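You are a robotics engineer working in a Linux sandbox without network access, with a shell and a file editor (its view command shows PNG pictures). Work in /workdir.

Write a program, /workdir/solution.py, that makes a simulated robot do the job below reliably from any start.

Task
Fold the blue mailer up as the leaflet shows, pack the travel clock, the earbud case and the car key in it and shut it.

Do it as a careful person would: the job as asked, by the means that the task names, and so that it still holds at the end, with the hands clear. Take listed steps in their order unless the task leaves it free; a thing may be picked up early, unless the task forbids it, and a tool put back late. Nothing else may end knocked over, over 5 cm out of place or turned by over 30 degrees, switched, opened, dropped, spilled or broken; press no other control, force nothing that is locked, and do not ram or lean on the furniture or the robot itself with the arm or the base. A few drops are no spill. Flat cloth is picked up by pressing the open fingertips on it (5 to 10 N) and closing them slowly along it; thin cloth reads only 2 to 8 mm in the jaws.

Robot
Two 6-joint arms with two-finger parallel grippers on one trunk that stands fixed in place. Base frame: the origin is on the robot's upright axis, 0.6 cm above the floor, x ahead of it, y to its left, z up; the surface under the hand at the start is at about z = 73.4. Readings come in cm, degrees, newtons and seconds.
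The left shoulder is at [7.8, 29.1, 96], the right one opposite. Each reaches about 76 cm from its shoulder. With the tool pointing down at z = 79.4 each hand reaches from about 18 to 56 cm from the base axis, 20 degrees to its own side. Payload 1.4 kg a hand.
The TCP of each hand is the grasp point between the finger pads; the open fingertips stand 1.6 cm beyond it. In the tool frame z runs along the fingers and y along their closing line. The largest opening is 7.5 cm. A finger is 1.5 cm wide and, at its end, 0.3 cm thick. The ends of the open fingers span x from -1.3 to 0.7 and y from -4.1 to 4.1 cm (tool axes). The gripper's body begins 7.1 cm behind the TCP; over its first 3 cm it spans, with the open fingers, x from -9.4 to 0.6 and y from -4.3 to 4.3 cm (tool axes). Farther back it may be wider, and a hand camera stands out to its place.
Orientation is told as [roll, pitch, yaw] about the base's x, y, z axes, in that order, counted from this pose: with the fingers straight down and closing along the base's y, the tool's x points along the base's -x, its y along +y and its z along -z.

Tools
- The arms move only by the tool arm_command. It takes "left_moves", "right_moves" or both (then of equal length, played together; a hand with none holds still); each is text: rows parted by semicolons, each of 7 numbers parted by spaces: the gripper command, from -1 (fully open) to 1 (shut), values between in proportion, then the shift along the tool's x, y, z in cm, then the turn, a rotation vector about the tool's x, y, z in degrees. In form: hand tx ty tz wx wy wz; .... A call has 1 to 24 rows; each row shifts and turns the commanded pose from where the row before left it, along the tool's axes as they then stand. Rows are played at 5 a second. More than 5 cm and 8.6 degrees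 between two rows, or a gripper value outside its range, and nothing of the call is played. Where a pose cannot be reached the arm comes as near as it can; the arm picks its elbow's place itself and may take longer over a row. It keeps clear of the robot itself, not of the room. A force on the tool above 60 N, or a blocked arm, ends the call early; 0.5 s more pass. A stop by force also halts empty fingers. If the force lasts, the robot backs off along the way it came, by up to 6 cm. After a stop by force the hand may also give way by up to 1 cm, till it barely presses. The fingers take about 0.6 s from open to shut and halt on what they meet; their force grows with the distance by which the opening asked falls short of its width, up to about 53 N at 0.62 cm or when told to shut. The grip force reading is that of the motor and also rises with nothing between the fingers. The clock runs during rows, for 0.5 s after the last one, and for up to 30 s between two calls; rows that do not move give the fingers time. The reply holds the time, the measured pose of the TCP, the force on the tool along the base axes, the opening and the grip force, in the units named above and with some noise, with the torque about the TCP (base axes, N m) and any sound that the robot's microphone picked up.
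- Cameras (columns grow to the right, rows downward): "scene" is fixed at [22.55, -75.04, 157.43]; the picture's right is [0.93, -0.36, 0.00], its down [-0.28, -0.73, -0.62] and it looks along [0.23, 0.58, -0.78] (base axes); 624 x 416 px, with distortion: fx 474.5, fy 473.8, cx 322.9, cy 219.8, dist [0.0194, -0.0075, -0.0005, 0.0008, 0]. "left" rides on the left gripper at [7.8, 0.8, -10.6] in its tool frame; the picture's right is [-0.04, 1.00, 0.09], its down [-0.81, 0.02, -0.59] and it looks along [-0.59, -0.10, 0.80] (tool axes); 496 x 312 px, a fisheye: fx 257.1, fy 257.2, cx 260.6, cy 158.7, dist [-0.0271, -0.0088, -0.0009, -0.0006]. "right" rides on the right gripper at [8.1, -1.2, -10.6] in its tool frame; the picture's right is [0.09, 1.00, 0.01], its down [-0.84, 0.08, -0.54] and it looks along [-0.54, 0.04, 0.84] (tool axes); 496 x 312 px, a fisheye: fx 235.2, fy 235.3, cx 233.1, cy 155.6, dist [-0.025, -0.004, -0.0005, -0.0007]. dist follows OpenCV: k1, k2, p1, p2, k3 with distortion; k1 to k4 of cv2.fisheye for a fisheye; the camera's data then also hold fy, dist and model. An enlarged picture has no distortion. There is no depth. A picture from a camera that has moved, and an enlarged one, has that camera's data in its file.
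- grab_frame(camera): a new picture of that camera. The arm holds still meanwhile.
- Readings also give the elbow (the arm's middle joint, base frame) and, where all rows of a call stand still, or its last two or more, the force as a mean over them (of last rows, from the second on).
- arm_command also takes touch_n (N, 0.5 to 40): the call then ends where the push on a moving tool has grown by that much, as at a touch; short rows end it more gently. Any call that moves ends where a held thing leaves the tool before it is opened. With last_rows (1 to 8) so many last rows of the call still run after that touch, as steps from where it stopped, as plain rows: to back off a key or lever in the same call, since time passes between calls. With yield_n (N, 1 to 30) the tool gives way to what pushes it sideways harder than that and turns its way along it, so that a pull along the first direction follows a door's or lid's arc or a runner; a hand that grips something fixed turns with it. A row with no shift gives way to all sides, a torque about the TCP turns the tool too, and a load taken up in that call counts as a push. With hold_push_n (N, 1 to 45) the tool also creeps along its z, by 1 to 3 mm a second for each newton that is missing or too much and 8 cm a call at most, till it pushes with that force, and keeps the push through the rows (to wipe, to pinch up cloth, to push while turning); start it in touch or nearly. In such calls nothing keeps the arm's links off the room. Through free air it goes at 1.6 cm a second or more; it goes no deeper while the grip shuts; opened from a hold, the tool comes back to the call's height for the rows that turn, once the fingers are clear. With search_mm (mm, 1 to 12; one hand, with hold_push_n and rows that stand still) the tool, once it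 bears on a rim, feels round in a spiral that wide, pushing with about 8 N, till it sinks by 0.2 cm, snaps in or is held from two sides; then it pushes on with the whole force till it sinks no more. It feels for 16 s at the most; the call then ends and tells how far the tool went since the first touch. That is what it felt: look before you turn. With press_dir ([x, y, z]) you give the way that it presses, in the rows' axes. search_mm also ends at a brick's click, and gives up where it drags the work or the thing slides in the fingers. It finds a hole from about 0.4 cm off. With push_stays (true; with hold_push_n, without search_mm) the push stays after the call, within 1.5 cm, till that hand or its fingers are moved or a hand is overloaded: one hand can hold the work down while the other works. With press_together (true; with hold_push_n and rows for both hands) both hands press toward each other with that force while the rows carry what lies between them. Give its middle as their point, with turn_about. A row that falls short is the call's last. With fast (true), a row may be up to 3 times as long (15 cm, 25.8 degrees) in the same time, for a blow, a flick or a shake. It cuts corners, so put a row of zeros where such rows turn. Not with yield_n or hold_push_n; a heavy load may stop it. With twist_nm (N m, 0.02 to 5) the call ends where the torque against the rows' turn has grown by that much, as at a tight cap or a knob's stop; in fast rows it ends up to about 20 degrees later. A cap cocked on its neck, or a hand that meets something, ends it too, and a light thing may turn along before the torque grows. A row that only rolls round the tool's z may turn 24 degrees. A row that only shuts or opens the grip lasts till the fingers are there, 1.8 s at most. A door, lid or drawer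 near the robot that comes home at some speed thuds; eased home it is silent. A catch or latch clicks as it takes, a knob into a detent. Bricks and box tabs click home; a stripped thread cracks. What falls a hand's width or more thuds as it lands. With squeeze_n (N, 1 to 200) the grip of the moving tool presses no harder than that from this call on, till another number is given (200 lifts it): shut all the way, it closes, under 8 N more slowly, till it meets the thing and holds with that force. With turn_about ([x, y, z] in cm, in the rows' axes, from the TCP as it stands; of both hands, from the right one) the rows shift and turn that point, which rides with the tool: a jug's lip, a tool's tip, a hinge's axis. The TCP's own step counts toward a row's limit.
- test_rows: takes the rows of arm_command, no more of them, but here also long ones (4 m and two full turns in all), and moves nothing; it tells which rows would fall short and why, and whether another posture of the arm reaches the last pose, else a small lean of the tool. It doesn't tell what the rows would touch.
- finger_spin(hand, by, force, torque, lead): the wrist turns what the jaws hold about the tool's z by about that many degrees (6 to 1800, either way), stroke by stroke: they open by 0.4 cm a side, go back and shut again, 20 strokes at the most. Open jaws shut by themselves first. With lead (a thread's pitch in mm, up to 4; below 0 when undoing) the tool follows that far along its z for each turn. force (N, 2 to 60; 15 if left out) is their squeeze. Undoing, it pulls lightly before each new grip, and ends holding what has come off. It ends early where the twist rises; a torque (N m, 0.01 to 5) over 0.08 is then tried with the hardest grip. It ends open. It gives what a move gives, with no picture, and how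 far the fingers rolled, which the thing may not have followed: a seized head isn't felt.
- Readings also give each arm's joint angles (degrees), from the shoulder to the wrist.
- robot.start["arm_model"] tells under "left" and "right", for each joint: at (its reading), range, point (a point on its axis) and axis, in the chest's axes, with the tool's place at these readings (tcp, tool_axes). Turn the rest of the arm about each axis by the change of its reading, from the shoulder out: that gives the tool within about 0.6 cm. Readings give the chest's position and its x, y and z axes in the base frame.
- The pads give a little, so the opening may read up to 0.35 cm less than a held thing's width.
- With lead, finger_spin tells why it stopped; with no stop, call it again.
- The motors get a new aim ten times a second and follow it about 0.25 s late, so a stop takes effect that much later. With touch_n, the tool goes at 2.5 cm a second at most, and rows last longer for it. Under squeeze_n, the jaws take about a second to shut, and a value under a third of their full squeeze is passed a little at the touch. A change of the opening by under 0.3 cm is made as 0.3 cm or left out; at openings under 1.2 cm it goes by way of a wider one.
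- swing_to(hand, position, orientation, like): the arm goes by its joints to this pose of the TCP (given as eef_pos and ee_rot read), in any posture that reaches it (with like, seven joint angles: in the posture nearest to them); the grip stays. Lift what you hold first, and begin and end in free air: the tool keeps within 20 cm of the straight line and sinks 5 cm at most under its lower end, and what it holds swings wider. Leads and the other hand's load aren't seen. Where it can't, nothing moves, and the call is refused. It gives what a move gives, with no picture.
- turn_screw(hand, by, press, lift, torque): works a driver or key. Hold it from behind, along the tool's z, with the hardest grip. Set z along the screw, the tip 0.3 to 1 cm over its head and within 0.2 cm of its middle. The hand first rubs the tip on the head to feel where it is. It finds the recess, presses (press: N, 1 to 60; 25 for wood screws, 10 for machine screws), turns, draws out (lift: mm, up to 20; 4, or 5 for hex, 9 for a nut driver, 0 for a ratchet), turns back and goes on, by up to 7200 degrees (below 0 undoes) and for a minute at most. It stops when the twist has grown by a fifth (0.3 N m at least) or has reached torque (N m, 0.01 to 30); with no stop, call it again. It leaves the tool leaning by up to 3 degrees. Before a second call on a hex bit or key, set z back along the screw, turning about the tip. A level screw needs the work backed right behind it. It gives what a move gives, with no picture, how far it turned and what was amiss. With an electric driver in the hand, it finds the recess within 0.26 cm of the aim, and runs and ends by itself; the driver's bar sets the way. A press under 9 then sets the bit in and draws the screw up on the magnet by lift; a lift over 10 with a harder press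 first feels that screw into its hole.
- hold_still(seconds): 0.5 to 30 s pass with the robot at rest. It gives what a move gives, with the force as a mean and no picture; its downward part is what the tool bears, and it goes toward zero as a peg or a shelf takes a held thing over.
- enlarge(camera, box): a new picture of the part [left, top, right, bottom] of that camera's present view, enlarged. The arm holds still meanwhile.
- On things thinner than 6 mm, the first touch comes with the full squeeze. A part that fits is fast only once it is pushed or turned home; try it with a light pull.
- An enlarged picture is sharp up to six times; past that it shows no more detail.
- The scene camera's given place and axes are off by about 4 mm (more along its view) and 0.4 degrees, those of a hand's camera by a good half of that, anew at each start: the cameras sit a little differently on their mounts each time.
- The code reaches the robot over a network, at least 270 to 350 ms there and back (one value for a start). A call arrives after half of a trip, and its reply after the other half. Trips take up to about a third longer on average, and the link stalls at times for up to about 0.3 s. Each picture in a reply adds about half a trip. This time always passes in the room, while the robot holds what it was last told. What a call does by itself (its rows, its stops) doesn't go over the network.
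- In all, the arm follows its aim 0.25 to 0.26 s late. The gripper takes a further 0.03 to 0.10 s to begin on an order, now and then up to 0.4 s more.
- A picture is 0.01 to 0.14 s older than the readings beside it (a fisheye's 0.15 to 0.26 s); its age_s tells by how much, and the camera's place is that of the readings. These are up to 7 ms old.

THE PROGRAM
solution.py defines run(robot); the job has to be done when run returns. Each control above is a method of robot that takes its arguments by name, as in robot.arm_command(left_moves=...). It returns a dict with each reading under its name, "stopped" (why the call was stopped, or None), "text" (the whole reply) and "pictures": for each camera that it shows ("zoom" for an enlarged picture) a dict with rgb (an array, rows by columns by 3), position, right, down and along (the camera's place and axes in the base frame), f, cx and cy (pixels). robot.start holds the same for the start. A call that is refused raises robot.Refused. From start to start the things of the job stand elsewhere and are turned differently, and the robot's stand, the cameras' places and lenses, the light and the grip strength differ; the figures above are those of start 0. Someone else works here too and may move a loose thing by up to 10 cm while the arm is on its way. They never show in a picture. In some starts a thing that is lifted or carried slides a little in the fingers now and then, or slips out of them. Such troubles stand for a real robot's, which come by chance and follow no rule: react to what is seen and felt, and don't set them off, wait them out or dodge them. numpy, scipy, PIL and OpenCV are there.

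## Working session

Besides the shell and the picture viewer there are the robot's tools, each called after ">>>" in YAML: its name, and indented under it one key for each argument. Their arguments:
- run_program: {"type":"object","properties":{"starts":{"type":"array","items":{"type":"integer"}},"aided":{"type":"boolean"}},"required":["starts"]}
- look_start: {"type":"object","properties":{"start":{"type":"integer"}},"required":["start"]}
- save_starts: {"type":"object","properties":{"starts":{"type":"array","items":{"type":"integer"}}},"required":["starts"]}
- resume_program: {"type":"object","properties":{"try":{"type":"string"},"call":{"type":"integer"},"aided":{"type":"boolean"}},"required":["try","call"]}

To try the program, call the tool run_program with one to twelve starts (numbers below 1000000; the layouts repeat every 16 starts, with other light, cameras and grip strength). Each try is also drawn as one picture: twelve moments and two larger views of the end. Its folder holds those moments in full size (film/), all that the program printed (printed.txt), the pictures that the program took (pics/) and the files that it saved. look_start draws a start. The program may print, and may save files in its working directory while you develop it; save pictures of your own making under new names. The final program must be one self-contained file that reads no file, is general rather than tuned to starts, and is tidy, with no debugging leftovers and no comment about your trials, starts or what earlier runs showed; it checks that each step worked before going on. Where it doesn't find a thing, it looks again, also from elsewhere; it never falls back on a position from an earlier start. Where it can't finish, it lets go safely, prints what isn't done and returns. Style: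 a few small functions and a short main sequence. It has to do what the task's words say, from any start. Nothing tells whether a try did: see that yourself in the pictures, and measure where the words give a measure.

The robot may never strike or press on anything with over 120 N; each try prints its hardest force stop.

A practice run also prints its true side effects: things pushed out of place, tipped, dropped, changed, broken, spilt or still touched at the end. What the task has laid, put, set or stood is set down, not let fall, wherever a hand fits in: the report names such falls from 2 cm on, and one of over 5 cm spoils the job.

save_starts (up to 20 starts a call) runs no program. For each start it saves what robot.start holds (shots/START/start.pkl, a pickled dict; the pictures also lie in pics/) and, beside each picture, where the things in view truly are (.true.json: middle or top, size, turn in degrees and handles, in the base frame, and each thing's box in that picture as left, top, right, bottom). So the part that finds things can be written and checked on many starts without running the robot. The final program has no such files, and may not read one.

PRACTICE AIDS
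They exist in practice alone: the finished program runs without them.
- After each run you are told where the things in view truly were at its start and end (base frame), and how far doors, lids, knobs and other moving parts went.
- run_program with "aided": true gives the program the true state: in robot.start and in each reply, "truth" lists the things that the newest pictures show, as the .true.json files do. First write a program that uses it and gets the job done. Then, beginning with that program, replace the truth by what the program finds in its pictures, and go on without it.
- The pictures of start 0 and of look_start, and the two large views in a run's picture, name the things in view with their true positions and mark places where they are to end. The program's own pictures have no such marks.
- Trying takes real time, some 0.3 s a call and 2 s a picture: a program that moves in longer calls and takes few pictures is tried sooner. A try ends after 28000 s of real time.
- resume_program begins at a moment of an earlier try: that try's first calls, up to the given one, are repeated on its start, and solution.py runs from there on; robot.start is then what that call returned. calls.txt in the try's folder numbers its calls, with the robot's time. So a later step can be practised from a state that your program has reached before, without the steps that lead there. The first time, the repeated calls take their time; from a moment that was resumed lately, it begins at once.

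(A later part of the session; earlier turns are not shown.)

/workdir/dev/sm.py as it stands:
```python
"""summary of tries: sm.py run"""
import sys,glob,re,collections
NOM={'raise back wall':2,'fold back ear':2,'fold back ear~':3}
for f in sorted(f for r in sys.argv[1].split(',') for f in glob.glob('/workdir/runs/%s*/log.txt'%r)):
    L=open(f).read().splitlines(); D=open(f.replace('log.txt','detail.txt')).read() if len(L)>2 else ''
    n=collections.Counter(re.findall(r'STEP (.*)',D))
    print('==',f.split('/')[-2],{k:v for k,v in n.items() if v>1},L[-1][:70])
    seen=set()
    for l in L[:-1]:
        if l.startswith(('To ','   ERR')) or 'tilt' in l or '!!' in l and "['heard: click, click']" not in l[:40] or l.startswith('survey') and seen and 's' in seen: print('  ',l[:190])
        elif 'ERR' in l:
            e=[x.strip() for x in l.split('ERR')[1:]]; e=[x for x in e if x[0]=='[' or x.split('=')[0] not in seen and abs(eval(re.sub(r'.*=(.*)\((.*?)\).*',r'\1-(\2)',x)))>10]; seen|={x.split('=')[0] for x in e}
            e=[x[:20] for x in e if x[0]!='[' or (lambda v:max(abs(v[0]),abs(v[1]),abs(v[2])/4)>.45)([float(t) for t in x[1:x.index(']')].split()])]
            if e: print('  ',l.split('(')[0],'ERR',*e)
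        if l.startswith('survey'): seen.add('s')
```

>>> run_program:
  starts: [1,4,5,6,7,8,10,11]
  aided: true

```text
start 1: the program ran to its end; ended at 896 s after 473 calls; force stops 0; side effects: none; picture: runs/075_start1/film.png
truly, at the start (base frame, cm): blue mailer middle [38.7, 1.2, 74.9], turned 134.0 degrees; travel clock middle [47.5, 41.3, 75.7], turned -116.0 degrees; blue mailer inside top [38.4, 0.9, 75.0], turned 134.0 degrees; earbud case middle [32.5, 33.0, 75.9], turned -58.0 degrees; car key middle [49.3, -26.0, 75.6], turned 49.0 degrees; blue mailer right front ear middle [36.7, 16.1, 74.9], turned to -0.0 degrees (shut 90.0, open 0.0); blue mailer right inner wall middle [24.9, 15.5, 74.9], turned to 0.0 degrees (shut 90.0, open 0.0); blue mailer right wall top middle [27.3, 13.0, 74.9], turned to 0.0 degrees (shut 90.0, open 0.0); blue mailer right outer wall middle [29.7, 10.5, 74.9], turned to -0.0 degrees (shut 90.0, open 0.0); blue mailer lid middle [25.8, -11.3, 74.9], turned to -0.0 degrees (shut 90.0, open 0.0); blue mailer back wall middle [32.2, -5.1, 74.9], turned to -0.0 degrees (shut 90.0, open 0.0); blue mailer right lid wing middle [18.1, -3.4, 74.9], turned to 0.0 degrees (shut 90.0, open 0.0); blue mailer right back ear middle [23.9, 3.7, 74.9], turned to 0.0 degrees (shut 90.0, open 0.0); blue mailer tuck flap middle [19.7, -17.2, 74.9], turned to -0.0 degrees (shut 90.0, open 0.0); blue mailer front wall middle [45.2, 7.4, 74.9], turned to 0.0 degrees (shut 90.0, open 0.0); blue mailer left lid wing middle [33.5, -19.3, 74.9], turned to 0.0 degrees (shut 90.0, open 0.0)
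truly, at the end (base frame, cm): blue mailer middle [41.9, 0.1, 74.9], turned -95.0 degrees; travel clock middle [47.5, 41.3, 75.7], turned -116.0 degrees; blue mailer inside top [42.3, 0.1, 75.0], turned -95.0 degrees; earbud case middle [32.5, 33.0, 75.9], turned -58.0 degrees; car key middle [50.7, -38.9, 75.6], turned 79.0 degrees; blue mailer left front ear middle [36.8, 10.6, 78.9], turned to 79.0 degrees (shut 90.0, open 0.0); blue mailer front wall middle [34.0, 0.8, 77.2], turned to 48.6 degrees (shut 90.0, open 0.0); blue mailer left outer wall middle [43.0, 13.1, 74.9], turned to 0.0 degrees (shut 90.0, open 0.0); blue mailer left back ear middle [46.5, 9.8, 78.2], turned to 77.7 degrees (shut 90.0, open 0.0); blue mailer left wall top middle [43.3, 16.5, 74.9], turned to 0.1 degrees (shut 90.0, open 0.0); blue mailer left inner wall middle [43.6, 20.0, 74.9], turned to -0.2 degrees (shut 90.0, open 0.0); blue mailer left lid wing middle [51.2, 10.4, 86.7], turned to 0.0 degrees (shut 90.0, open 0.0); blue mailer back wall middle [48.2, -0.4, 78.0], turned to 82.8 degrees (shut 90.0, open 0.0); blue mailer lid middle [50.3, -0.6, 86.6], turned to -9.9 degrees (shut 90.0, open 0.0); blue mailer right front ear middle [35.1, -9.3, 78.9], turned to 78.7 degrees (shut 90.0, open 0.0); blue mailer right inner wall middle [40.4, -17.5, 81.0], turned to 18.0 degrees (shut 90.0, open 0.0)
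truly, parts that move: blue mailer right front ear turns from 90 (shut) to 0 (open) degrees: -0 at the start, -0.1 to 150.4 on the way, 78.7 at the end; blue mailer right inner wall turns from 90 (shut) to 0 (open) degrees: 0 at the start, -1.1 to 41.4 on the way, 18 at the end; blue mailer right wall top turns from 90 (shut) to 0 (open) degrees: 0 at the start, -4.3 to 9.1 on the way, 1.3 at the end; blue mailer right outer wall turns from 90 (shut) to 0 (open) degrees: -0 at the start, -9.5 to 77.3 on the way, 35.5 at the end; blue mailer lid turns from 90 (shut) to 0 (open) degrees: -0 at the start, -31.8 to 8.3 on the way, -9.9 at the end; blue mailer back wall turns from 90 (shut) to 0 (open) degrees: -0 at the start, -0 to 161.2 on the way, 82.8 at the end; blue mailer right lid wing turns from 90 (shut) to 0 (open) degrees: 0 at the start, 0 to 1.5 on the way, 1.5 at the end; blue mailer right back ear turns from 90 (shut) to 0 (open) degrees: 0 at the start, -78 to 144.4 on the way, 76.7 at the end
Stopped: could not set the back wall upright. Not done: lock the side walls; pack the three things; shut the lid.

start 4: the program ran to its end; ended at 1082 s after 585 calls; force stops 0; side effects: none; picture: runs/075_start4/film.png
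truly, at the start (base frame, cm): blue mailer middle [35.0, -4.7, 74.8], turned -98.0 degrees; travel clock middle [38.6, -32.9, 75.5], turned 42.0 degrees; blue mailer inside top [35.4, -4.7, 74.9], turned -98.0 degrees; earbud case middle [41.7, 24.9, 75.7], turned -108.0 degrees; car key middle [32.5, 30.9, 75.5], turned 95.0 degrees; blue mailer left inner wall middle [37.7, 15.1, 74.8], turned to 0.0 degrees (shut 90.0, open 0.0); blue mailer right outer wall middle [33.2, -17.6, 74.8], turned to -0.0 degrees (shut 90.0, open 0.0); blue mailer front wall middle [26.0, -3.5, 74.8], turned to 0.0 degrees (shut 90.0, open 0.0); blue mailer right front ear middle [24.5, -15.5, 74.8], turned to -0.0 degrees (shut 90.0, open 0.0); blue mailer left wall top middle [37.2, 11.7, 74.8], turned to 0.0 degrees (shut 90.0, open 0.0); blue mailer right wall top middle [32.8, -21.0, 74.8], turned to 0.0 degrees (shut 90.0, open 0.0); blue mailer left outer wall middle [36.7, 8.2, 74.8], turned to -0.0 degrees (shut 90.0, open 0.0); blue mailer back wall middle [44.0, -5.9, 74.8], turned to -0.0 degrees (shut 90.0, open 0.0); blue mailer right back ear middle [42.2, -17.9, 74.8], turned to 0.0 degrees (shut 90.0, open 0.0); blue mailer left front ear middle [27.8, 8.5, 74.8], turned to -0.0 degrees (shut 90.0, open 0.0); blue mailer right inner wall middle [32.3, -24.4, 74.8], turned to 0.0 degrees (shut 90.0, open 0.0)
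truly, at the end (base frame, cm): blue mailer middle [42.2, -0.4, 74.8], turned -95.0 degrees; travel clock middle [37.3, -45.2, 75.5], turned -26.0 degrees; blue mailer inside top [42.6, -0.4, 74.9], turned -95.0 degrees; earbud case middle [50.2, 35.8, 75.7], turned -82.0 degrees; car key middle [32.5, 30.9, 75.5], turned 95.0 degrees; blue mailer left front ear middle [37.2, 10.1, 78.7], turned to 79.3 degrees (shut 90.0, open 0.0); blue mailer front wall middle [34.3, 0.3, 77.1], turned to 48.9 degrees (shut 90.0, open 0.0); blue mailer left outer wall middle [43.4, 12.6, 74.8], turned to 0.2 degrees (shut 90.0, open 0.0); blue mailer left back ear middle [46.8, 9.2, 78.1], turned to 80.0 degrees (shut 90.0, open 0.0); blue mailer left wall top middle [43.7, 16.1, 74.8], turned to 0.7 degrees (shut 90.0, open 0.0); blue mailer left inner wall middle [44.0, 19.5, 74.9], turned to 0.8 degrees (shut 90.0, open 0.0); blue mailer left lid wing middle [51.6, 9.9, 86.6], turned to 0.0 degrees (shut 90.0, open 0.0); blue mailer back wall middle [48.5, -0.9, 77.9], turned to 82.7 degrees (shut 90.0, open 0.0); blue mailer lid middle [50.6, -1.1, 86.5], turned to -9.5 degrees (shut 90.0, open 0.0); blue mailer right inner wall middle [40.7, -17.5, 81.3], turned to 25.6 degrees (shut 90.0, open 0.0); blue mailer right front ear middle [35.4, -9.8, 78.7], turned to 79.1 degrees (shut 90.0, open 0.0)
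truly, parts that move: blue mailer left inner wall turns from 90 (shut) to 0 (open) degrees: 0 at the start, 0 to 1 on the way, 0.8 at the end; blue mailer right outer wall turns from 90 (shut) to 0 (open) degrees: -0 at the start, -10.9 to 79.1 on the way, 36.5 at the end; blue mailer front wall turns from 90 (shut) to 0 (open) degrees: 0 at the start, 0 to 89.7 on the way, 48.9 at the end; blue mailer right front ear turns from 90 (shut) to 0 (open) degrees: -0 at the start, -0.1 to 151.4 on the way, 79.1 at the end; blue mailer left wall top turns from 90 (shut) to 0 (open) degrees: 0 at the start, 0 to 0.9 on the way, 0.7 at the end; blue mailer right wall top turns from 90 (shut) to 0 (open) degrees: 0 at the start, -5.1 to 11.1 on the way, 1.3 at the end; blue mailer left outer wall turns from 90 (shut) to 0 (open) degrees: -0 at the start, -0 to 0.4 on the way, 0.2 at the end; blue mailer back wall turns from 90 (shut) to 0 (open) degrees: -0 at the start, -0.1 to 161.3 on the way, 82.7 at the end
Stopped: could not set the back wall upright. Not done: lock the side walls; pack the three things; shut the lid.

start 5: the program ran to its end; ended at 1098 s after 587 calls; force stops 0; side effects: none; picture: runs/075_start5/film.png
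truly, at the start (base frame, cm): blue mailer middle [40.4, 3.4, 74.9], turned 67.0 degrees; travel clock middle [33.0, 50.4, 75.6], turned -67.0 degrees; blue mailer inside top [40.1, 3.5, 75.0], turned 67.0 degrees; earbud case middle [56.9, -20.5, 75.8], turned -88.0 degrees; car key middle [33.3, 37.8, 75.6], turned 10.0 degrees; blue mailer right lid wing middle [28.1, 20.5, 74.9], turned to 0.0 degrees (shut 90.0, open 0.0); blue mailer right back ear middle [36.9, 18.0, 74.9], turned to 0.0 degrees (shut 90.0, open 0.0); blue mailer lid middle [23.9, 10.3, 74.9], turned to -0.0 degrees (shut 90.0, open 0.0); blue mailer right wall top middle [46.8, 18.6, 74.9], turned to 0.0 degrees (shut 90.0, open 0.0); blue mailer right outer wall middle [45.4, 15.3, 74.9], turned to -0.0 degrees (shut 90.0, open 0.0); blue mailer right inner wall middle [48.1, 21.7, 74.9], turned to 0.0 degrees (shut 90.0, open 0.0); blue mailer back wall middle [32.1, 6.8, 74.9], turned to -0.0 degrees (shut 90.0, open 0.0); blue mailer tuck flap middle [16.0, 13.5, 74.9], turned to -0.0 degrees (shut 90.0, open 0.0); blue mailer left inner wall middle [32.8, -15.0, 74.9], turned to 0.0 degrees (shut 90.0, open 0.0); blue mailer right front ear middle [53.3, 11.1, 74.9], turned to -0.0 degrees (shut 90.0, open 0.0); blue mailer left lid wing middle [19.6, 0.1, 74.9], turned to 0.0 degrees (shut 90.0, open 0.0)
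truly, at the end (base frame, cm): blue mailer middle [41.6, 0.1, 74.9], turned -84.0 degrees; travel clock middle [33.0, 50.4, 75.6], turned -67.0 degrees; blue mailer inside top [42.0, 0.1, 75.0], turned -84.0 degrees; car key middle [33.3, 37.8, 75.6], turned 10.0 degrees; blue mailer right front ear middle [36.7, -10.5, 78.9], turned to 78.1 degrees (shut 90.0, open 0.0); blue mailer front wall middle [33.7, -0.7, 77.2], turned to 48.8 degrees (shut 90.0, open 0.0); blue mailer right outer wall middle [43.0, -12.8, 74.9], turned to -0.0 degrees (shut 90.0, open 0.0); blue mailer right back ear middle [46.5, -9.5, 78.3], turned to 76.8 degrees (shut 90.0, open 0.0); blue mailer right wall top middle [43.3, -16.3, 74.9], turned to 0.1 degrees (shut 90.0, open 0.0); blue mailer right inner wall middle [43.7, -19.7, 74.9], turned to 0.0 degrees (shut 90.0, open 0.0); blue mailer right lid wing middle [51.3, -10.0, 86.7], turned to 0.0 degrees (shut 90.0, open 0.0); blue mailer back wall middle [47.9, 0.8, 78.0], turned to 81.4 degrees (shut 90.0, open 0.0); blue mailer lid middle [50.1, 1.0, 86.6], turned to -9.0 degrees (shut 90.0, open 0.0); blue mailer left front ear middle [34.6, 9.4, 78.9], turned to 79.2 degrees (shut 90.0, open 0.0); blue mailer left inner wall middle [39.7, 18.6, 79.5], turned to 19.8 degrees (shut 90.0, open 0.0); blue mailer left wall top middle [39.9, 16.0, 77.3], turned to 1.2 degrees (shut 90.0, open 0.0)
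truly, parts that move: blue mailer right lid wing turns from 90 (shut) to 0 (open) degrees: 0 at the start, 0 to 0.1 on the way, 0 at the end; blue mailer right back ear turns from 90 (shut) to 0 (open) degrees: 0 at the start, -77.5 to 148.1 on the way, 76.8 at the end; blue mailer lid turns from 90 (shut) to 0 (open) degrees: -0 at the start, -30.3 to 8.3 on the way, -9 at the end; blue mailer right wall top turns from 90 (shut) to 0 (open) degrees: 0 at the start, 0 to 0.2 on the way, 0.1 at the end; blue mailer right outer wall turns from 90 (shut) to 0 (open) degrees: -0 at the start, -0 to 0.6 on the way, -0 at the end; blue mailer right inner wall turns from 90 (shut) to 0 (open) degrees: 0 at the start, 0 to 0.2 on the way, 0 at the end; blue mailer back wall turns from 90 (shut) to 0 (open) degrees: -0 at the start, -0 to 161.1 on the way, 81.4 at the end; blue mailer tuck flap turns from 90 (shut) to 0 (open) degrees: -0 at the start, -58.7 to 57.5 on the way, -15.5 at the end
Stopped: could not raise the side wall. Not done: lock the side walls; pack the three things; shut the lid.

start 6: the program ran to its end; ended at 1013 s after 531 calls; force stops 0; side effects: none; picture: runs/075_start6/film.png
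truly, at the start (base frame, cm): blue mailer middle [27.8, -13.5, 74.3], turned -83.0 degrees; travel clock middle [50.8, -32.3, 75.2], turned 165.0 degrees; blue mailer inside top [28.2, -13.4, 74.5], turned -83.0 degrees; earbud case middle [56.5, 26.9, 75.3], turned -12.0 degrees; car key middle [28.6, 15.7, 75.0], turned 151.0 degrees; blue mailer right back ear middle [38.2, -24.4, 74.3], turned to 0.0 degrees (shut 90.0, open 0.0); blue mailer right outer wall middle [29.4, -26.4, 74.3], turned to -0.0 degrees (shut 90.0, open 0.0); blue mailer right wall top middle [29.9, -29.8, 74.3], turned to 0.0 degrees (shut 90.0, open 0.0); blue mailer back wall middle [36.8, -12.3, 74.3], turned to -0.0 degrees (shut 90.0, open 0.0); blue mailer right inner wall middle [30.3, -33.2, 74.3], turned to 0.0 degrees (shut 90.0, open 0.0); blue mailer right lid wing middle [47.0, -22.2, 74.3], turned to 0.0 degrees (shut 90.0, open 0.0); blue mailer right front ear middle [20.5, -26.6, 74.3], turned to -0.0 degrees (shut 90.0, open 0.0); blue mailer left inner wall middle [25.3, 6.3, 74.3], turned to 0.0 degrees (shut 90.0, open 0.0); blue mailer lid middle [45.6, -11.2, 74.3], turned to -0.0 degrees (shut 90.0, open 0.0); blue mailer left wall top middle [25.7, 2.9, 74.3], turned to 0.0 degrees (shut 90.0, open 0.0); blue mailer front wall middle [18.8, -14.6, 74.3], turned to 0.0 degrees (shut 90.0, open 0.0)
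truly, at the end (base frame, cm): blue mailer middle [42.3, 0.4, 74.3], turned -84.0 degrees; travel clock middle [45.7, -39.2, 75.2], turned 180.0 degrees; blue mailer inside top [42.7, 0.5, 74.5], turned -84.0 degrees; earbud case middle [56.5, 26.9, 75.3], turned -12.0 degrees; car key middle [38.6, 41.7, 75.0], turned 110.0 degrees; blue mailer right front ear middle [37.5, -10.1, 78.3], turned to 78.8 degrees (shut 90.0, open 0.0); blue mailer front wall middle [34.4, -0.4, 76.7], turned to 49.4 degrees (shut 90.0, open 0.0); blue mailer right outer wall middle [43.7, -12.5, 74.4], turned to 0.1 degrees (shut 90.0, open 0.0); blue mailer right back ear middle [47.1, -9.1, 77.7], turned to 79.8 degrees (shut 90.0, open 0.0); blue mailer right wall top middle [44.0, -16.0, 74.4], turned to -0.1 degrees (shut 90.0, open 0.0); blue mailer right inner wall middle [44.4, -19.4, 74.4], turned to -0.2 degrees (shut 90.0, open 0.0); blue mailer right lid wing middle [51.6, -9.7, 86.2], turned to 0.0 degrees (shut 90.0, open 0.0); blue mailer back wall middle [48.6, 1.1, 77.5], turned to 82.7 degrees (shut 90.0, open 0.0); blue mailer lid middle [50.5, 1.3, 86.1], turned to -7.8 degrees (shut 90.0, open 0.0); blue mailer left front ear middle [35.4, 9.8, 78.3], turned to 78.9 degrees (shut 90.0, open 0.0); blue mailer left inner wall middle [40.5, 18.5, 79.5], turned to 27.2 degrees (shut 90.0, open 0.0)
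truly, parts that move: blue mailer right back ear turns from 90 (shut) to 0 (open) degrees: 0 at the start, -77.9 to 153.7 on the way, 79.8 at the end; blue mailer right outer wall turns from 90 (shut) to 0 (open) degrees: -0 at the start, -0 to 0.7 on the way, 0.1 at the end; blue mailer right wall top turns from 90 (shut) to 0 (open) degrees: 0 at the start, -0.3 to 0.1 on the way, -0.1 at the end; blue mailer back wall turns from 90 (shut) to 0 (open) degrees: -0 at the start, -0.1 to 161.2 on the way, 82.7 at the end; blue mailer right inner wall turns from 90 (shut) to 0 (open) degrees: 0 at the start, -0.3 to 0 on the way, -0.2 at the end; blue mailer right lid wing turns from 90 (shut) to 0 (open) degrees: 0 at the start, 0 to 0.1 on the way, 0 at the end; blue mailer right front ear turns from 90 (shut) to 0 (open) degrees: -0 at the start, -0 to 150.9 on the way, 78.8 at the end; blue mailer left inner wall turns from 90 (shut) to 0 (open) degrees: 0 at the start, 0 to 65.6 on the way, 27.2 at the end
Stopped: could not set the back wall upright. Not done: lock the side walls; pack the three things; shut the lid.

start 7: the program ran to its end; ended at 1041 s after 547 calls; force stops 0; side effects: none; picture: runs/075_start7/film.png
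truly, at the start (base frame, cm): blue mailer middle [46.9, -29.9, 74.8], turned -45.0 degrees; travel clock middle [53.5, -2.4, 75.6], turned 61.0 degrees; blue mailer inside top [47.2, -29.6, 75.0], turned -45.0 degrees; earbud case middle [51.2, 7.0, 75.8], turned 103.0 degrees; car key middle [37.8, -56.0, 75.5], turned -100.0 degrees; blue mailer left front ear middle [32.1, -27.6, 74.8], turned to -0.0 degrees (shut 90.0, open 0.0); blue mailer left wall top middle [35.2, -18.2, 74.8], turned to -0.0 degrees (shut 90.0, open 0.0); blue mailer left outer wall middle [37.7, -20.7, 74.8], turned to -0.0 degrees (shut 90.0, open 0.0); blue mailer left inner wall middle [32.8, -15.8, 74.8], turned to 0.0 degrees (shut 90.0, open 0.0); blue mailer front wall middle [40.6, -36.3, 74.8], turned to 0.0 degrees (shut 90.0, open 0.0); blue mailer left back ear middle [44.6, -15.0, 74.8], turned to 0.0 degrees (shut 90.0, open 0.0); blue mailer back wall middle [53.3, -23.4, 74.8], turned to -0.0 degrees (shut 90.0, open 0.0); blue mailer right front ear middle [49.2, -44.7, 74.8], turned to -0.0 degrees (shut 90.0, open 0.0); blue mailer left lid wing middle [51.8, -9.3, 74.8], turned to 0.0 degrees (shut 90.0, open 0.0); blue mailer right outer wall middle [56.2, -39.0, 74.8], turned to -0.0 degrees (shut 90.0, open 0.0); blue mailer lid middle [59.6, -17.1, 74.8], turned to -0.0 degrees (shut 90.0, open 0.0)
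truly, at the end (base frame, cm): blue mailer middle [41.7, -0.1, 74.8], turned -86.0 degrees; travel clock middle [41.6, 41.9, 75.6], turned 108.0 degrees; blue mailer inside top [42.0, -0.1, 75.0], turned -86.0 degrees; earbud case middle [49.9, 39.0, 75.8], turned 100.0 degrees; car key middle [37.8, -56.0, 75.5], turned -100.0 degrees; blue mailer right front ear middle [36.5, -10.5, 78.8], turned to 79.6 degrees (shut 90.0, open 0.0); blue mailer front wall middle [33.7, -0.7, 77.2], turned to 48.9 degrees (shut 90.0, open 0.0); blue mailer right outer wall middle [42.6, -13.1, 74.8], turned to 0.1 degrees (shut 90.0, open 0.0); blue mailer right back ear middle [45.9, -9.9, 78.0], turned to 76.3 degrees (shut 90.0, open 0.0); blue mailer right wall top middle [42.9, -16.5, 74.9], turned to 0.7 degrees (shut 90.0, open 0.0); blue mailer right lid wing middle [50.1, -10.5, 86.8], turned to 0.0 degrees (shut 90.0, open 0.0); blue mailer right inner wall middle [43.1, -19.9, 74.9], turned to 0.8 degrees (shut 90.0, open 0.0); blue mailer back wall middle [47.7, 0.4, 78.0], turned to 86.3 degrees (shut 90.0, open 0.0); blue mailer lid middle [49.3, 0.5, 86.7], turned to -9.7 degrees (shut 90.0, open 0.0); blue mailer left front ear middle [35.0, 9.4, 78.8], turned to 79.0 degrees (shut 90.0, open 0.0); blue mailer tuck flap middle [51.4, 0.6, 95.0], turned to -3.0 degrees (shut 90.0, open 0.0)
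truly, parts that move: blue mailer left front ear turns from 90 (shut) to 0 (open) degrees: -0 at the start, -0.4 to 151.6 on the way, 79 at the end; blue mailer left wall top turns from 90 (shut) to 0 (open) degrees: -0 at the start, -5.5 to 7.7 on the way, 1.3 at the end; blue mailer left outer wall turns from 90 (shut) to 0 (open) degrees: -0 at the start, -12 to 77.9 on the way, 34.7 at the end; blue mailer left inner wall turns from 90 (shut) to 0 (open) degrees: 0 at the start, -1.4 to 44.5 on the way, 19.8 at the end; blue mailer front wall turns from 90 (shut) to 0 (open) degrees: 0 at the start, 0 to 90.3 on the way, 48.9 at the end; blue mailer left back ear turns from 90 (shut) to 0 (open) degrees: 0 at the start, -78.4 to 146.1 on the way, 74.4 at the end; blue mailer back wall turns from 90 (shut) to 0 (open) degrees: -0 at the start, -0 to 161.3 on the way, 86.3 at the end; blue mailer right front ear turns from 90 (shut) to 0 (open) degrees: -0 at the start, -0.1 to 152.4 on the way, 79.6 at the end
Stopped: could not raise the side wall. Not done: lock the side walls; pack the three things; shut the lid.

start 8: the program ran to its end; ended at 266 s after 176 calls; force stops 0; side effects: none; picture: runs/075_start8/film.png
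truly, at the start (base frame, cm): blue mailer middle [40.1, 9.6, 73.5], turned -112.0 degrees; travel clock middle [52.6, 41.3, 74.2], turned -87.0 degrees; blue mailer inside top [40.5, 9.4, 73.7], turned -112.0 degrees; earbud case middle [25.8, 42.6, 74.5], turned -94.0 degrees; car key middle [44.0, -30.2, 74.2], turned -148.0 degrees; blue mailer left front ear middle [36.5, 24.2, 73.5], turned to -0.0 degrees (shut 90.0, open 0.0); blue mailer left wall top middle [46.4, 24.8, 73.5], turned to 0.0 degrees (shut 90.0, open 0.0); blue mailer left inner wall middle [47.7, 28.0, 73.5], turned to 0.0 degrees (shut 90.0, open 0.0); blue mailer left outer wall middle [45.1, 21.6, 73.5], turned to -0.0 degrees (shut 90.0, open 0.0); blue mailer front wall middle [31.8, 13.0, 73.5], turned to 0.0 degrees (shut 90.0, open 0.0); blue mailer left back ear middle [53.0, 17.4, 73.5], turned to 0.0 degrees (shut 90.0, open 0.0); blue mailer right inner wall middle [32.6, -8.9, 73.5], turned to 0.0 degrees (shut 90.0, open 0.0); blue mailer right front ear middle [27.3, 1.7, 73.5], turned to -0.0 degrees (shut 90.0, open 0.0); blue mailer back wall middle [48.5, 6.1, 73.5], turned to -0.0 degrees (shut 90.0, open 0.0); blue mailer right wall top middle [33.9, -5.7, 73.5], turned to 0.0 degrees (shut 90.0, open 0.0); blue mailer right outer wall middle [35.2, -2.5, 73.5], turned to -0.0 degrees (shut 90.0, open 0.0)
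truly, at the end (base frame, cm): blue mailer middle [34.8, -9.2, 73.5], turned -142.0 degrees; travel clock middle [52.6, 41.3, 74.2], turned -87.0 degrees; blue mailer inside top [35.0, -9.5, 73.7], turned -142.0 degrees; earbud case middle [25.8, 42.6, 74.5], turned -94.0 degrees; car key middle [38.5, -41.6, 74.2], turned -111.0 degrees; blue mailer left back ear middle [49.8, -8.7, 73.5], turned to 0.0 degrees (shut 90.0, open 0.0); blue mailer back wall middle [40.4, -16.3, 73.5], turned to -0.0 degrees (shut 90.0, open 0.0); blue mailer left outer wall middle [45.0, -1.2, 73.5], turned to -0.0 degrees (shut 90.0, open 0.0); blue mailer left lid wing middle [54.6, -16.6, 73.5], turned to 0.3 degrees (shut 90.0, open 0.0); blue mailer left wall top middle [47.8, 1.0, 73.5], turned to 0.0 degrees (shut 90.0, open 0.0); blue mailer lid middle [45.9, -23.3, 73.5], turned to 0.0 degrees (shut 90.0, open 0.0); blue mailer left inner wall middle [50.5, 3.1, 73.5], turned to 0.0 degrees (shut 90.0, open 0.0); blue mailer left front ear middle [38.8, 5.3, 73.5], turned to 0.0 degrees (shut 90.0, open 0.0); blue mailer front wall middle [29.2, -2.1, 73.5], turned to -0.0 degrees (shut 90.0, open 0.0); blue mailer tuck flap middle [51.1, -30.0, 73.5], turned to 0.0 degrees (shut 90.0, open 0.0); blue mailer right back ear middle [30.7, -23.7, 73.5], turned to 0.0 degrees (shut 90.0, open 0.0)
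truly, parts that move: blue mailer left front ear turns from 90 (shut) to 0 (open) degrees: -0 at the start, -0 to -0 on the way, 0 at the end; blue mailer left wall top turns from 90 (shut) to 0 (open) degrees: 0 at the start, 0 to 0 on the way, 0 at the end; blue mailer left inner wall turns from 90 (shut) to 0 (open) degrees: 0 at the start, 0 to 0 on the way, 0 at the end; blue mailer left outer wall turns from 90 (shut) to 0 (open) degrees: -0 at the start, -0 to -0 on the way, -0 at the end; blue mailer front wall turns from 90 (shut) to 0 (open) degrees: 0 at the start, 0 to 0 on the way, -0 at the end; blue mailer left back ear turns from 90 (shut) to 0 (open) degrees: 0 at the start, 0 to 0 on the way, 0 at the end; blue mailer right inner wall turns from 90 (shut) to 0 (open) degrees: 0 at the start, 0 to 0 on the way, 0 at the end; blue mailer right front ear turns from 90 (shut) to 0 (open) degrees: -0 at the start, -0 to -0 on the way, 0 at the end
Stuck('the arm fell short') [('let_go', 'self.go(hand, here, here, here, drawn_back(here, back), sque'), ('_dgo', 'try: return _go(c, role, *keys, **k)'), ('go', 'return self.arms.move({self.hand(role): [self.placed(role, k'), ('move', "raise Stuck(stopped or 'the arm fell short')")]

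start 10: the program ran to its end; ended at 994 s after 504 calls; force stops 2, the hardest at 67 N; side effects: none; picture: runs/075_start10/film.png
truly, at the start (base frame, cm): blue mailer middle [33.4, -5.0, 73.8], turned -154.0 degrees; travel clock middle [43.1, 26.6, 74.6], turned -70.0 degrees; blue mailer inside top [33.6, -5.3, 73.9], turned -154.0 degrees; earbud case middle [24.6, -55.1, 74.6], turned -145.0 degrees; car key middle [26.9, 30.9, 74.5], turned -154.0 degrees; blue mailer front wall middle [29.4, 3.1, 73.8], turned to 0.0 degrees (shut 90.0, open 0.0); blue mailer left front ear middle [40.3, 8.4, 73.8], turned to -0.0 degrees (shut 90.0, open 0.0); blue mailer left outer wall middle [45.1, 0.8, 73.8], turned to -0.0 degrees (shut 90.0, open 0.0); blue mailer left wall top middle [48.2, 2.3, 73.8], turned to 0.0 degrees (shut 90.0, open 0.0); blue mailer right front ear middle [18.6, -2.4, 73.8], turned to -0.0 degrees (shut 90.0, open 0.0); blue mailer right back ear middle [26.5, -18.4, 73.8], turned to 0.0 degrees (shut 90.0, open 0.0); blue mailer left inner wall middle [51.3, 3.9, 73.8], turned to 0.0 degrees (shut 90.0, open 0.0); blue mailer right lid wing middle [31.5, -26.0, 73.8], turned to 0.0 degrees (shut 90.0, open 0.0); blue mailer right outer wall middle [21.8, -10.8, 73.8], turned to -0.0 degrees (shut 90.0, open 0.0); blue mailer back wall middle [37.5, -13.1, 73.8], turned to -0.0 degrees (shut 90.0, open 0.0); blue mailer right wall top middle [18.7, -12.3, 73.8], turned to -0.0 degrees (shut 90.0, open 0.0)
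truly, at the end (base frame, cm): blue mailer middle [43.6, -0.5, 73.8], turned -94.0 degrees; travel clock middle [41.6, 36.1, 74.6], turned 9.0 degrees; blue mailer inside top [44.0, -0.6, 73.9], turned -94.0 degrees; earbud case middle [24.6, -55.1, 74.6], turned -145.0 degrees; car key middle [26.9, 30.9, 74.5], turned -154.0 degrees; blue mailer left front ear middle [38.4, 9.8, 77.8], turned to 79.6 degrees (shut 90.0, open 0.0); blue mailer front wall middle [35.7, 0.0, 76.1], turned to 48.4 degrees (shut 90.0, open 0.0); blue mailer left outer wall middle [44.5, 12.4, 73.8], turned to 0.0 degrees (shut 90.0, open 0.0); blue mailer left back ear middle [48.2, 9.2, 77.2], turned to 78.9 degrees (shut 90.0, open 0.0); blue mailer left wall top middle [44.8, 15.9, 73.8], turned to -0.0 degrees (shut 90.0, open 0.0); blue mailer left lid wing middle [53.1, 9.9, 85.5], turned to 0.0 degrees (shut 90.0, open 0.0); blue mailer left inner wall middle [45.0, 19.3, 73.8], turned to 0.1 degrees (shut 90.0, open 0.0); blue mailer back wall middle [50.1, -1.0, 76.9], turned to 80.3 degrees (shut 90.0, open 0.0); blue mailer lid middle [52.3, -1.1, 85.5], turned to -7.7 degrees (shut 90.0, open 0.0); blue mailer right front ear middle [37.0, -10.1, 77.7], turned to 78.8 degrees (shut 90.0, open 0.0); blue mailer tuck flap middle [55.1, -1.3, 93.5], turned to -5.2 degrees (shut 90.0, open 0.0)
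truly, parts that move: blue mailer front wall turns from 90 (shut) to 0 (open) degrees: 0 at the start, 0 to 90.2 on the way, 48.4 at the end; blue mailer left front ear turns from 90 (shut) to 0 (open) degrees: -0 at the start, -0 to 152.2 on the way, 79.6 at the end; blue mailer left outer wall turns from 90 (shut) to 0 (open) degrees: -0 at the start, -0 to 0.5 on the way, 0 at the end; blue mailer left wall top turns from 90 (shut) to 0 (open) degrees: 0 at the start, 0 to 0.2 on the way, -0 at the end; blue mailer right front ear turns from 90 (shut) to 0 (open) degrees: -0 at the start, -0.1 to 150.3 on the way, 78.8 at the end; blue mailer right back ear turns from 90 (shut) to 0 (open) degrees: 0 at the start, -78.4 to 145.9 on the way, 76.2 at the end; blue mailer left inner wall turns from 90 (shut) to 0 (open) degrees: 0 at the start, 0 to 0.1 on the way, 0.1 at the end; blue mailer right lid wing turns from 90 (shut) to 0 (open) degrees: 0 at the start, 0 to 2.4 on the way, 1.3 at the end
Stopped: could not set the back wall upright. Not done: lock the side walls; pack the three things; shut the lid.

start 11: the program ran to its end; ended at 652 s after 364 calls; force stops 0; side effects: none; picture: runs/075_start11/film.png
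truly, at the start (base frame, cm): blue mailer middle [45.9, -11.2, 73.2], turned 137.0 degrees; travel clock middle [58.8, 10.3, 73.9], turned -103.0 degrees; blue mailer inside top [45.7, -11.5, 73.3], turned 137.0 degrees; earbud case middle [44.0, -40.5, 74.1], turned 80.0 degrees; car key middle [39.7, 19.7, 73.9], turned -140.0 degrees; blue mailer lid middle [33.7, -24.4, 73.2], turned to -0.0 degrees (shut 90.0, open 0.0); blue mailer right inner wall middle [31.3, 2.3, 73.2], turned to -0.0 degrees (shut 90.0, open 0.0); blue mailer back wall middle [39.8, -17.9, 73.2], turned to -0.0 degrees (shut 90.0, open 0.0); blue mailer right wall top middle [33.9, 0.0, 73.2], turned to -0.0 degrees (shut 90.0, open 0.0); blue mailer right lid wing middle [25.6, -16.9, 73.2], turned to -0.0 degrees (shut 90.0, open 0.0); blue mailer right outer wall middle [36.4, -2.4, 73.2], turned to -0.0 degrees (shut 90.0, open 0.0); blue mailer right back ear middle [31.0, -9.5, 73.2], turned to -0.0 degrees (shut 90.0, open 0.0); blue mailer right front ear middle [43.1, 3.5, 73.2], turned to -0.0 degrees (shut 90.0, open 0.0); blue mailer tuck flap middle [27.9, -30.6, 73.2], turned to -0.0 degrees (shut 90.0, open 0.0); blue mailer left lid wing middle [41.8, -31.9, 73.2], turned to 0.0 degrees (shut 90.0, open 0.0); blue mailer left back ear middle [48.8, -26.0, 73.2], turned to 0.0 degrees (shut 90.0, open 0.0)
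truly, at the end (base frame, cm): blue mailer middle [40.3, 0.2, 73.2], turned 165.0 degrees; travel clock middle [50.2, 47.6, 73.9], turned -67.0 degrees; blue mailer inside top [40.2, -0.2, 73.4], turned 165.0 degrees; earbud case middle [50.1, -44.7, 74.1], turned 72.0 degrees; car key middle [43.9, 35.6, 73.9], turned -81.0 degrees; blue mailer tuck flap middle [33.5, -25.4, 73.2], turned to 0.0 degrees (shut 90.0, open 0.0); blue mailer lid middle [35.7, -17.2, 73.2], turned to 0.0 degrees (shut 90.0, open 0.0); blue mailer right front ear middle [30.8, 11.9, 73.2], turned to 0.0 degrees (shut 90.0, open 0.0); blue mailer right lid wing middle [25.0, -14.4, 73.2], turned to -0.0 degrees (shut 90.0, open 0.0); blue mailer back wall middle [38.0, -8.6, 73.2], turned to -0.0 degrees (shut 90.0, open 0.0); blue mailer left lid wing middle [46.4, -20.0, 73.2], turned to 0.0 degrees (shut 90.0, open 0.0); blue mailer front wall middle [42.6, 8.9, 73.2], turned to -0.0 degrees (shut 90.0, open 0.0); blue mailer right outer wall middle [27.7, 3.5, 73.2], turned to -0.2 degrees (shut 90.0, open 0.0); blue mailer right back ear middle [26.3, -5.4, 73.2], turned to 0.0 degrees (shut 90.0, open 0.0); blue mailer right wall top middle [24.3, 4.4, 73.2], turned to 0.0 degrees (shut 90.0, open 0.0); blue mailer right inner wall middle [21.0, 5.2, 73.2], turned to -0.0 degrees (shut 90.0, open 0.0)
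truly, parts that move: blue mailer lid turns from 90 (shut) to 0 (open) degrees: -0 at the start, -0 to -0 on the way, 0 at the end; blue mailer right inner wall turns from 90 (shut) to 0 (open) degrees: -0 at the start, -0 to -0 on the way, -0 at the end; blue mailer back wall turns from 90 (shut) to 0 (open) degrees: -0 at the start, -0 to -0 on the way, -0 at the end; blue mailer right wall top turns from 90 (shut) to 0 (open) degrees: -0 at the start, -0 to -0 on the way, 0 at the end; blue mailer right lid wing turns from 90 (shut) to 0 (open) degrees: -0 at the start, -0 to -0 on the way, -0 at the end; blue mailer right outer wall turns from 90 (shut) to 0 (open) degrees: -0 at the start, -0.2 to -0 on the way, -0.2 at the end; blue mailer right back ear turns from 90 (shut) to 0 (open) degrees: -0 at the start, -0 to -0 on the way, 0 at the end; blue mailer right front ear turns from 90 (shut) to 0 (open) degrees: -0 at the start, -0 to -0 on the way, 0 at the end
Stopped: could not slide the blank into reach. Not done: lay the blank ready; raise the front and back walls; fold the ears in; lock the side walls; pack the three things; shut the lid.
```

```bash
cd /workdir; wc -l src/*.py; cd dev; python3 sm.py 075 | head -150
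```

```text
   87 src/0_head.py
  238 src/1_arm.py
   87 src/2_mailer.py
  145 src/3_camera.py
  118 src/4_fit.py
  173 src/5_cell.py
   97 src/6_survey.py
  328 src/7_fold.py
  214 src/8_pack.py
   93 src/9_main.py
 1580 total
== 075_start1 {'slide blank into reach~': 3, 'lift front wall~': 2, 'set back wall upright': 5} Stopped: could not set the back wall upright. Not done: lock the side 
== 075_start10 {'slide blank into reach~': 2, 'set back wall upright': 5, 'lock side wall': 4} Stopped: could not set the back wall upright. Not done: lock the side 
      !! #458 stopped in row 5 (right hand): the force on the tool passed its limit at 65 N (the readings are from []
   To lock the side wall: stopped in row 5 (right hand): the force on the tool passed its limit at 65 N (the readings are from after the stop); the commanded pose is now the measured one
      !! #471 stopped in row 6 (right hand): the force on the tool passed its limit at 67 N (the readings are from []
   To lock the side wall: stopped in row 6 (right hand): the force on the tool passed its limit at 67 N (the readings are from after the stop); the commanded pose is now the measured one
   To lock the side wall: the side wall is not in the jaws
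== 075_start11 {'slide blank into reach~': 12} Stopped: could not slide the blank into reach. Not done: lay the blank
      ERR earbud case [ 0.5 -0.3] 1
== 075_start4 {'move earbud case out o~': 3, 'slide blank into reach~': 9, 'set back wall upright': 5} Stopped: could not set the back wall upright. Not done: lock the side 
      ERR earbud case [-2.  -0.5] -2
   To move the earbud case out of the way: the earbud case has moved
   To move the earbud case out of the way: the earbud case has moved
   raise back wall~   #380  ERR w-=11(0)
      !! #438  ['the left forearm leant on something, up to 9 N']
== 075_start5 {'slide blank into reach': 10, 'set back wall upright~': 5, 'raise side wall~': 4} Stopped: could not raise the side wall. Not done: lock the side walls;
      !! #172 stopped in row 12 (right hand): the arm was blocked (hand on something outside); the commanded pose  []
   To slide the blank into reach: stopped in row 12 (right hand): the arm was blocked (hand on something outside); the commanded pose is now the measured one
      !! #186 stopped in row 13 (right hand): the arm was blocked (hand on something outside); the commanded pose  []
   To slide the blank into reach: stopped in row 13 (right hand): the arm was blocked (hand on something outside); the commanded pose is now the measured one
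      !! #200 stopped in row 12 (right hand): the arm was blocked (hand on something outside); the commanded pose  []
   To slide the blank into reach: stopped in row 12 (right hand): the arm was blocked (hand on something outside); the commanded pose is now the measured one
      !! #214 stopped in row 13 (right hand): the arm was blocked (hand on something outside); the commanded pose  []
   To slide the blank into reach: stopped in row 13 (right hand): the arm was blocked (hand on something outside); the commanded pose is now the measured one
      !! #228 stopped in row 12 (right hand): the arm was blocked (hand on something outside); the commanded pose  []
   To slide the blank into reach: stopped in row 12 (right hand): the arm was blocked (hand on something outside); the commanded pose is now the measured one
      !! #242 stopped in row 19 (right hand): the arm was blocked (hand on something outside); the commanded pose  []
   To slide the blank into reach: stopped in row 19 (right hand): the arm was blocked (hand on something outside); the commanded pose is now the measured one
   raise back wall   #348  ERR flap=10(-15)
== 075_start6 {'move travel clock out ': 2, 'slide blank into reach': 6, 'set back wall upright~': 5} Stopped: could not set the back wall upright. Not done: lock the side 
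      !! #164 stopped in row 8 (right hand): the held thing left the tool; the commanded pose is now the measured  []
   To move the travel clock out of the way: the travel clock is not in the jaws
   To move the travel clock out of the way: the travel clock has moved
   raise back wall   #328  ERR w+=16(0) flap=36(-2) w-=16(0)
   lift side flap~   #478  ERR be+=92(80)
   raise side wall~   #490  ERR fe+=96(79)
== 075_start7 {'slide blank into reach': 4, 'crease back wall': 2, 'set back wall upright~': 5, 'raise side wall~': 4} Stopped: could not raise the side wall. Not done: lock the side walls;
      ERR earbud case [0.6 0.4] -1
   raise back wall   #291  ERR flap=20(-2) w+=15(0)
== 075_start8 {'slide blank into reach~': 2} Stuck('the arm fell short') [('let_go', 'self.go(hand, here, here, her
      !! #175  ['right hand out of reach, approached as far as the arm can: row 3 (row 3: the arm would meet the other arm; short by 0.4 cm and 1.0 degrees)']
   slide blank into reach~   #175  ERR [ -3.6  -6.5 -29.1]
      !! #176  ['left hand out of reach, approached as far as the arm can: row 4 (row 4: the arm would meet the other arm; short by 2.0 cm and 0.0 degrees)']
```

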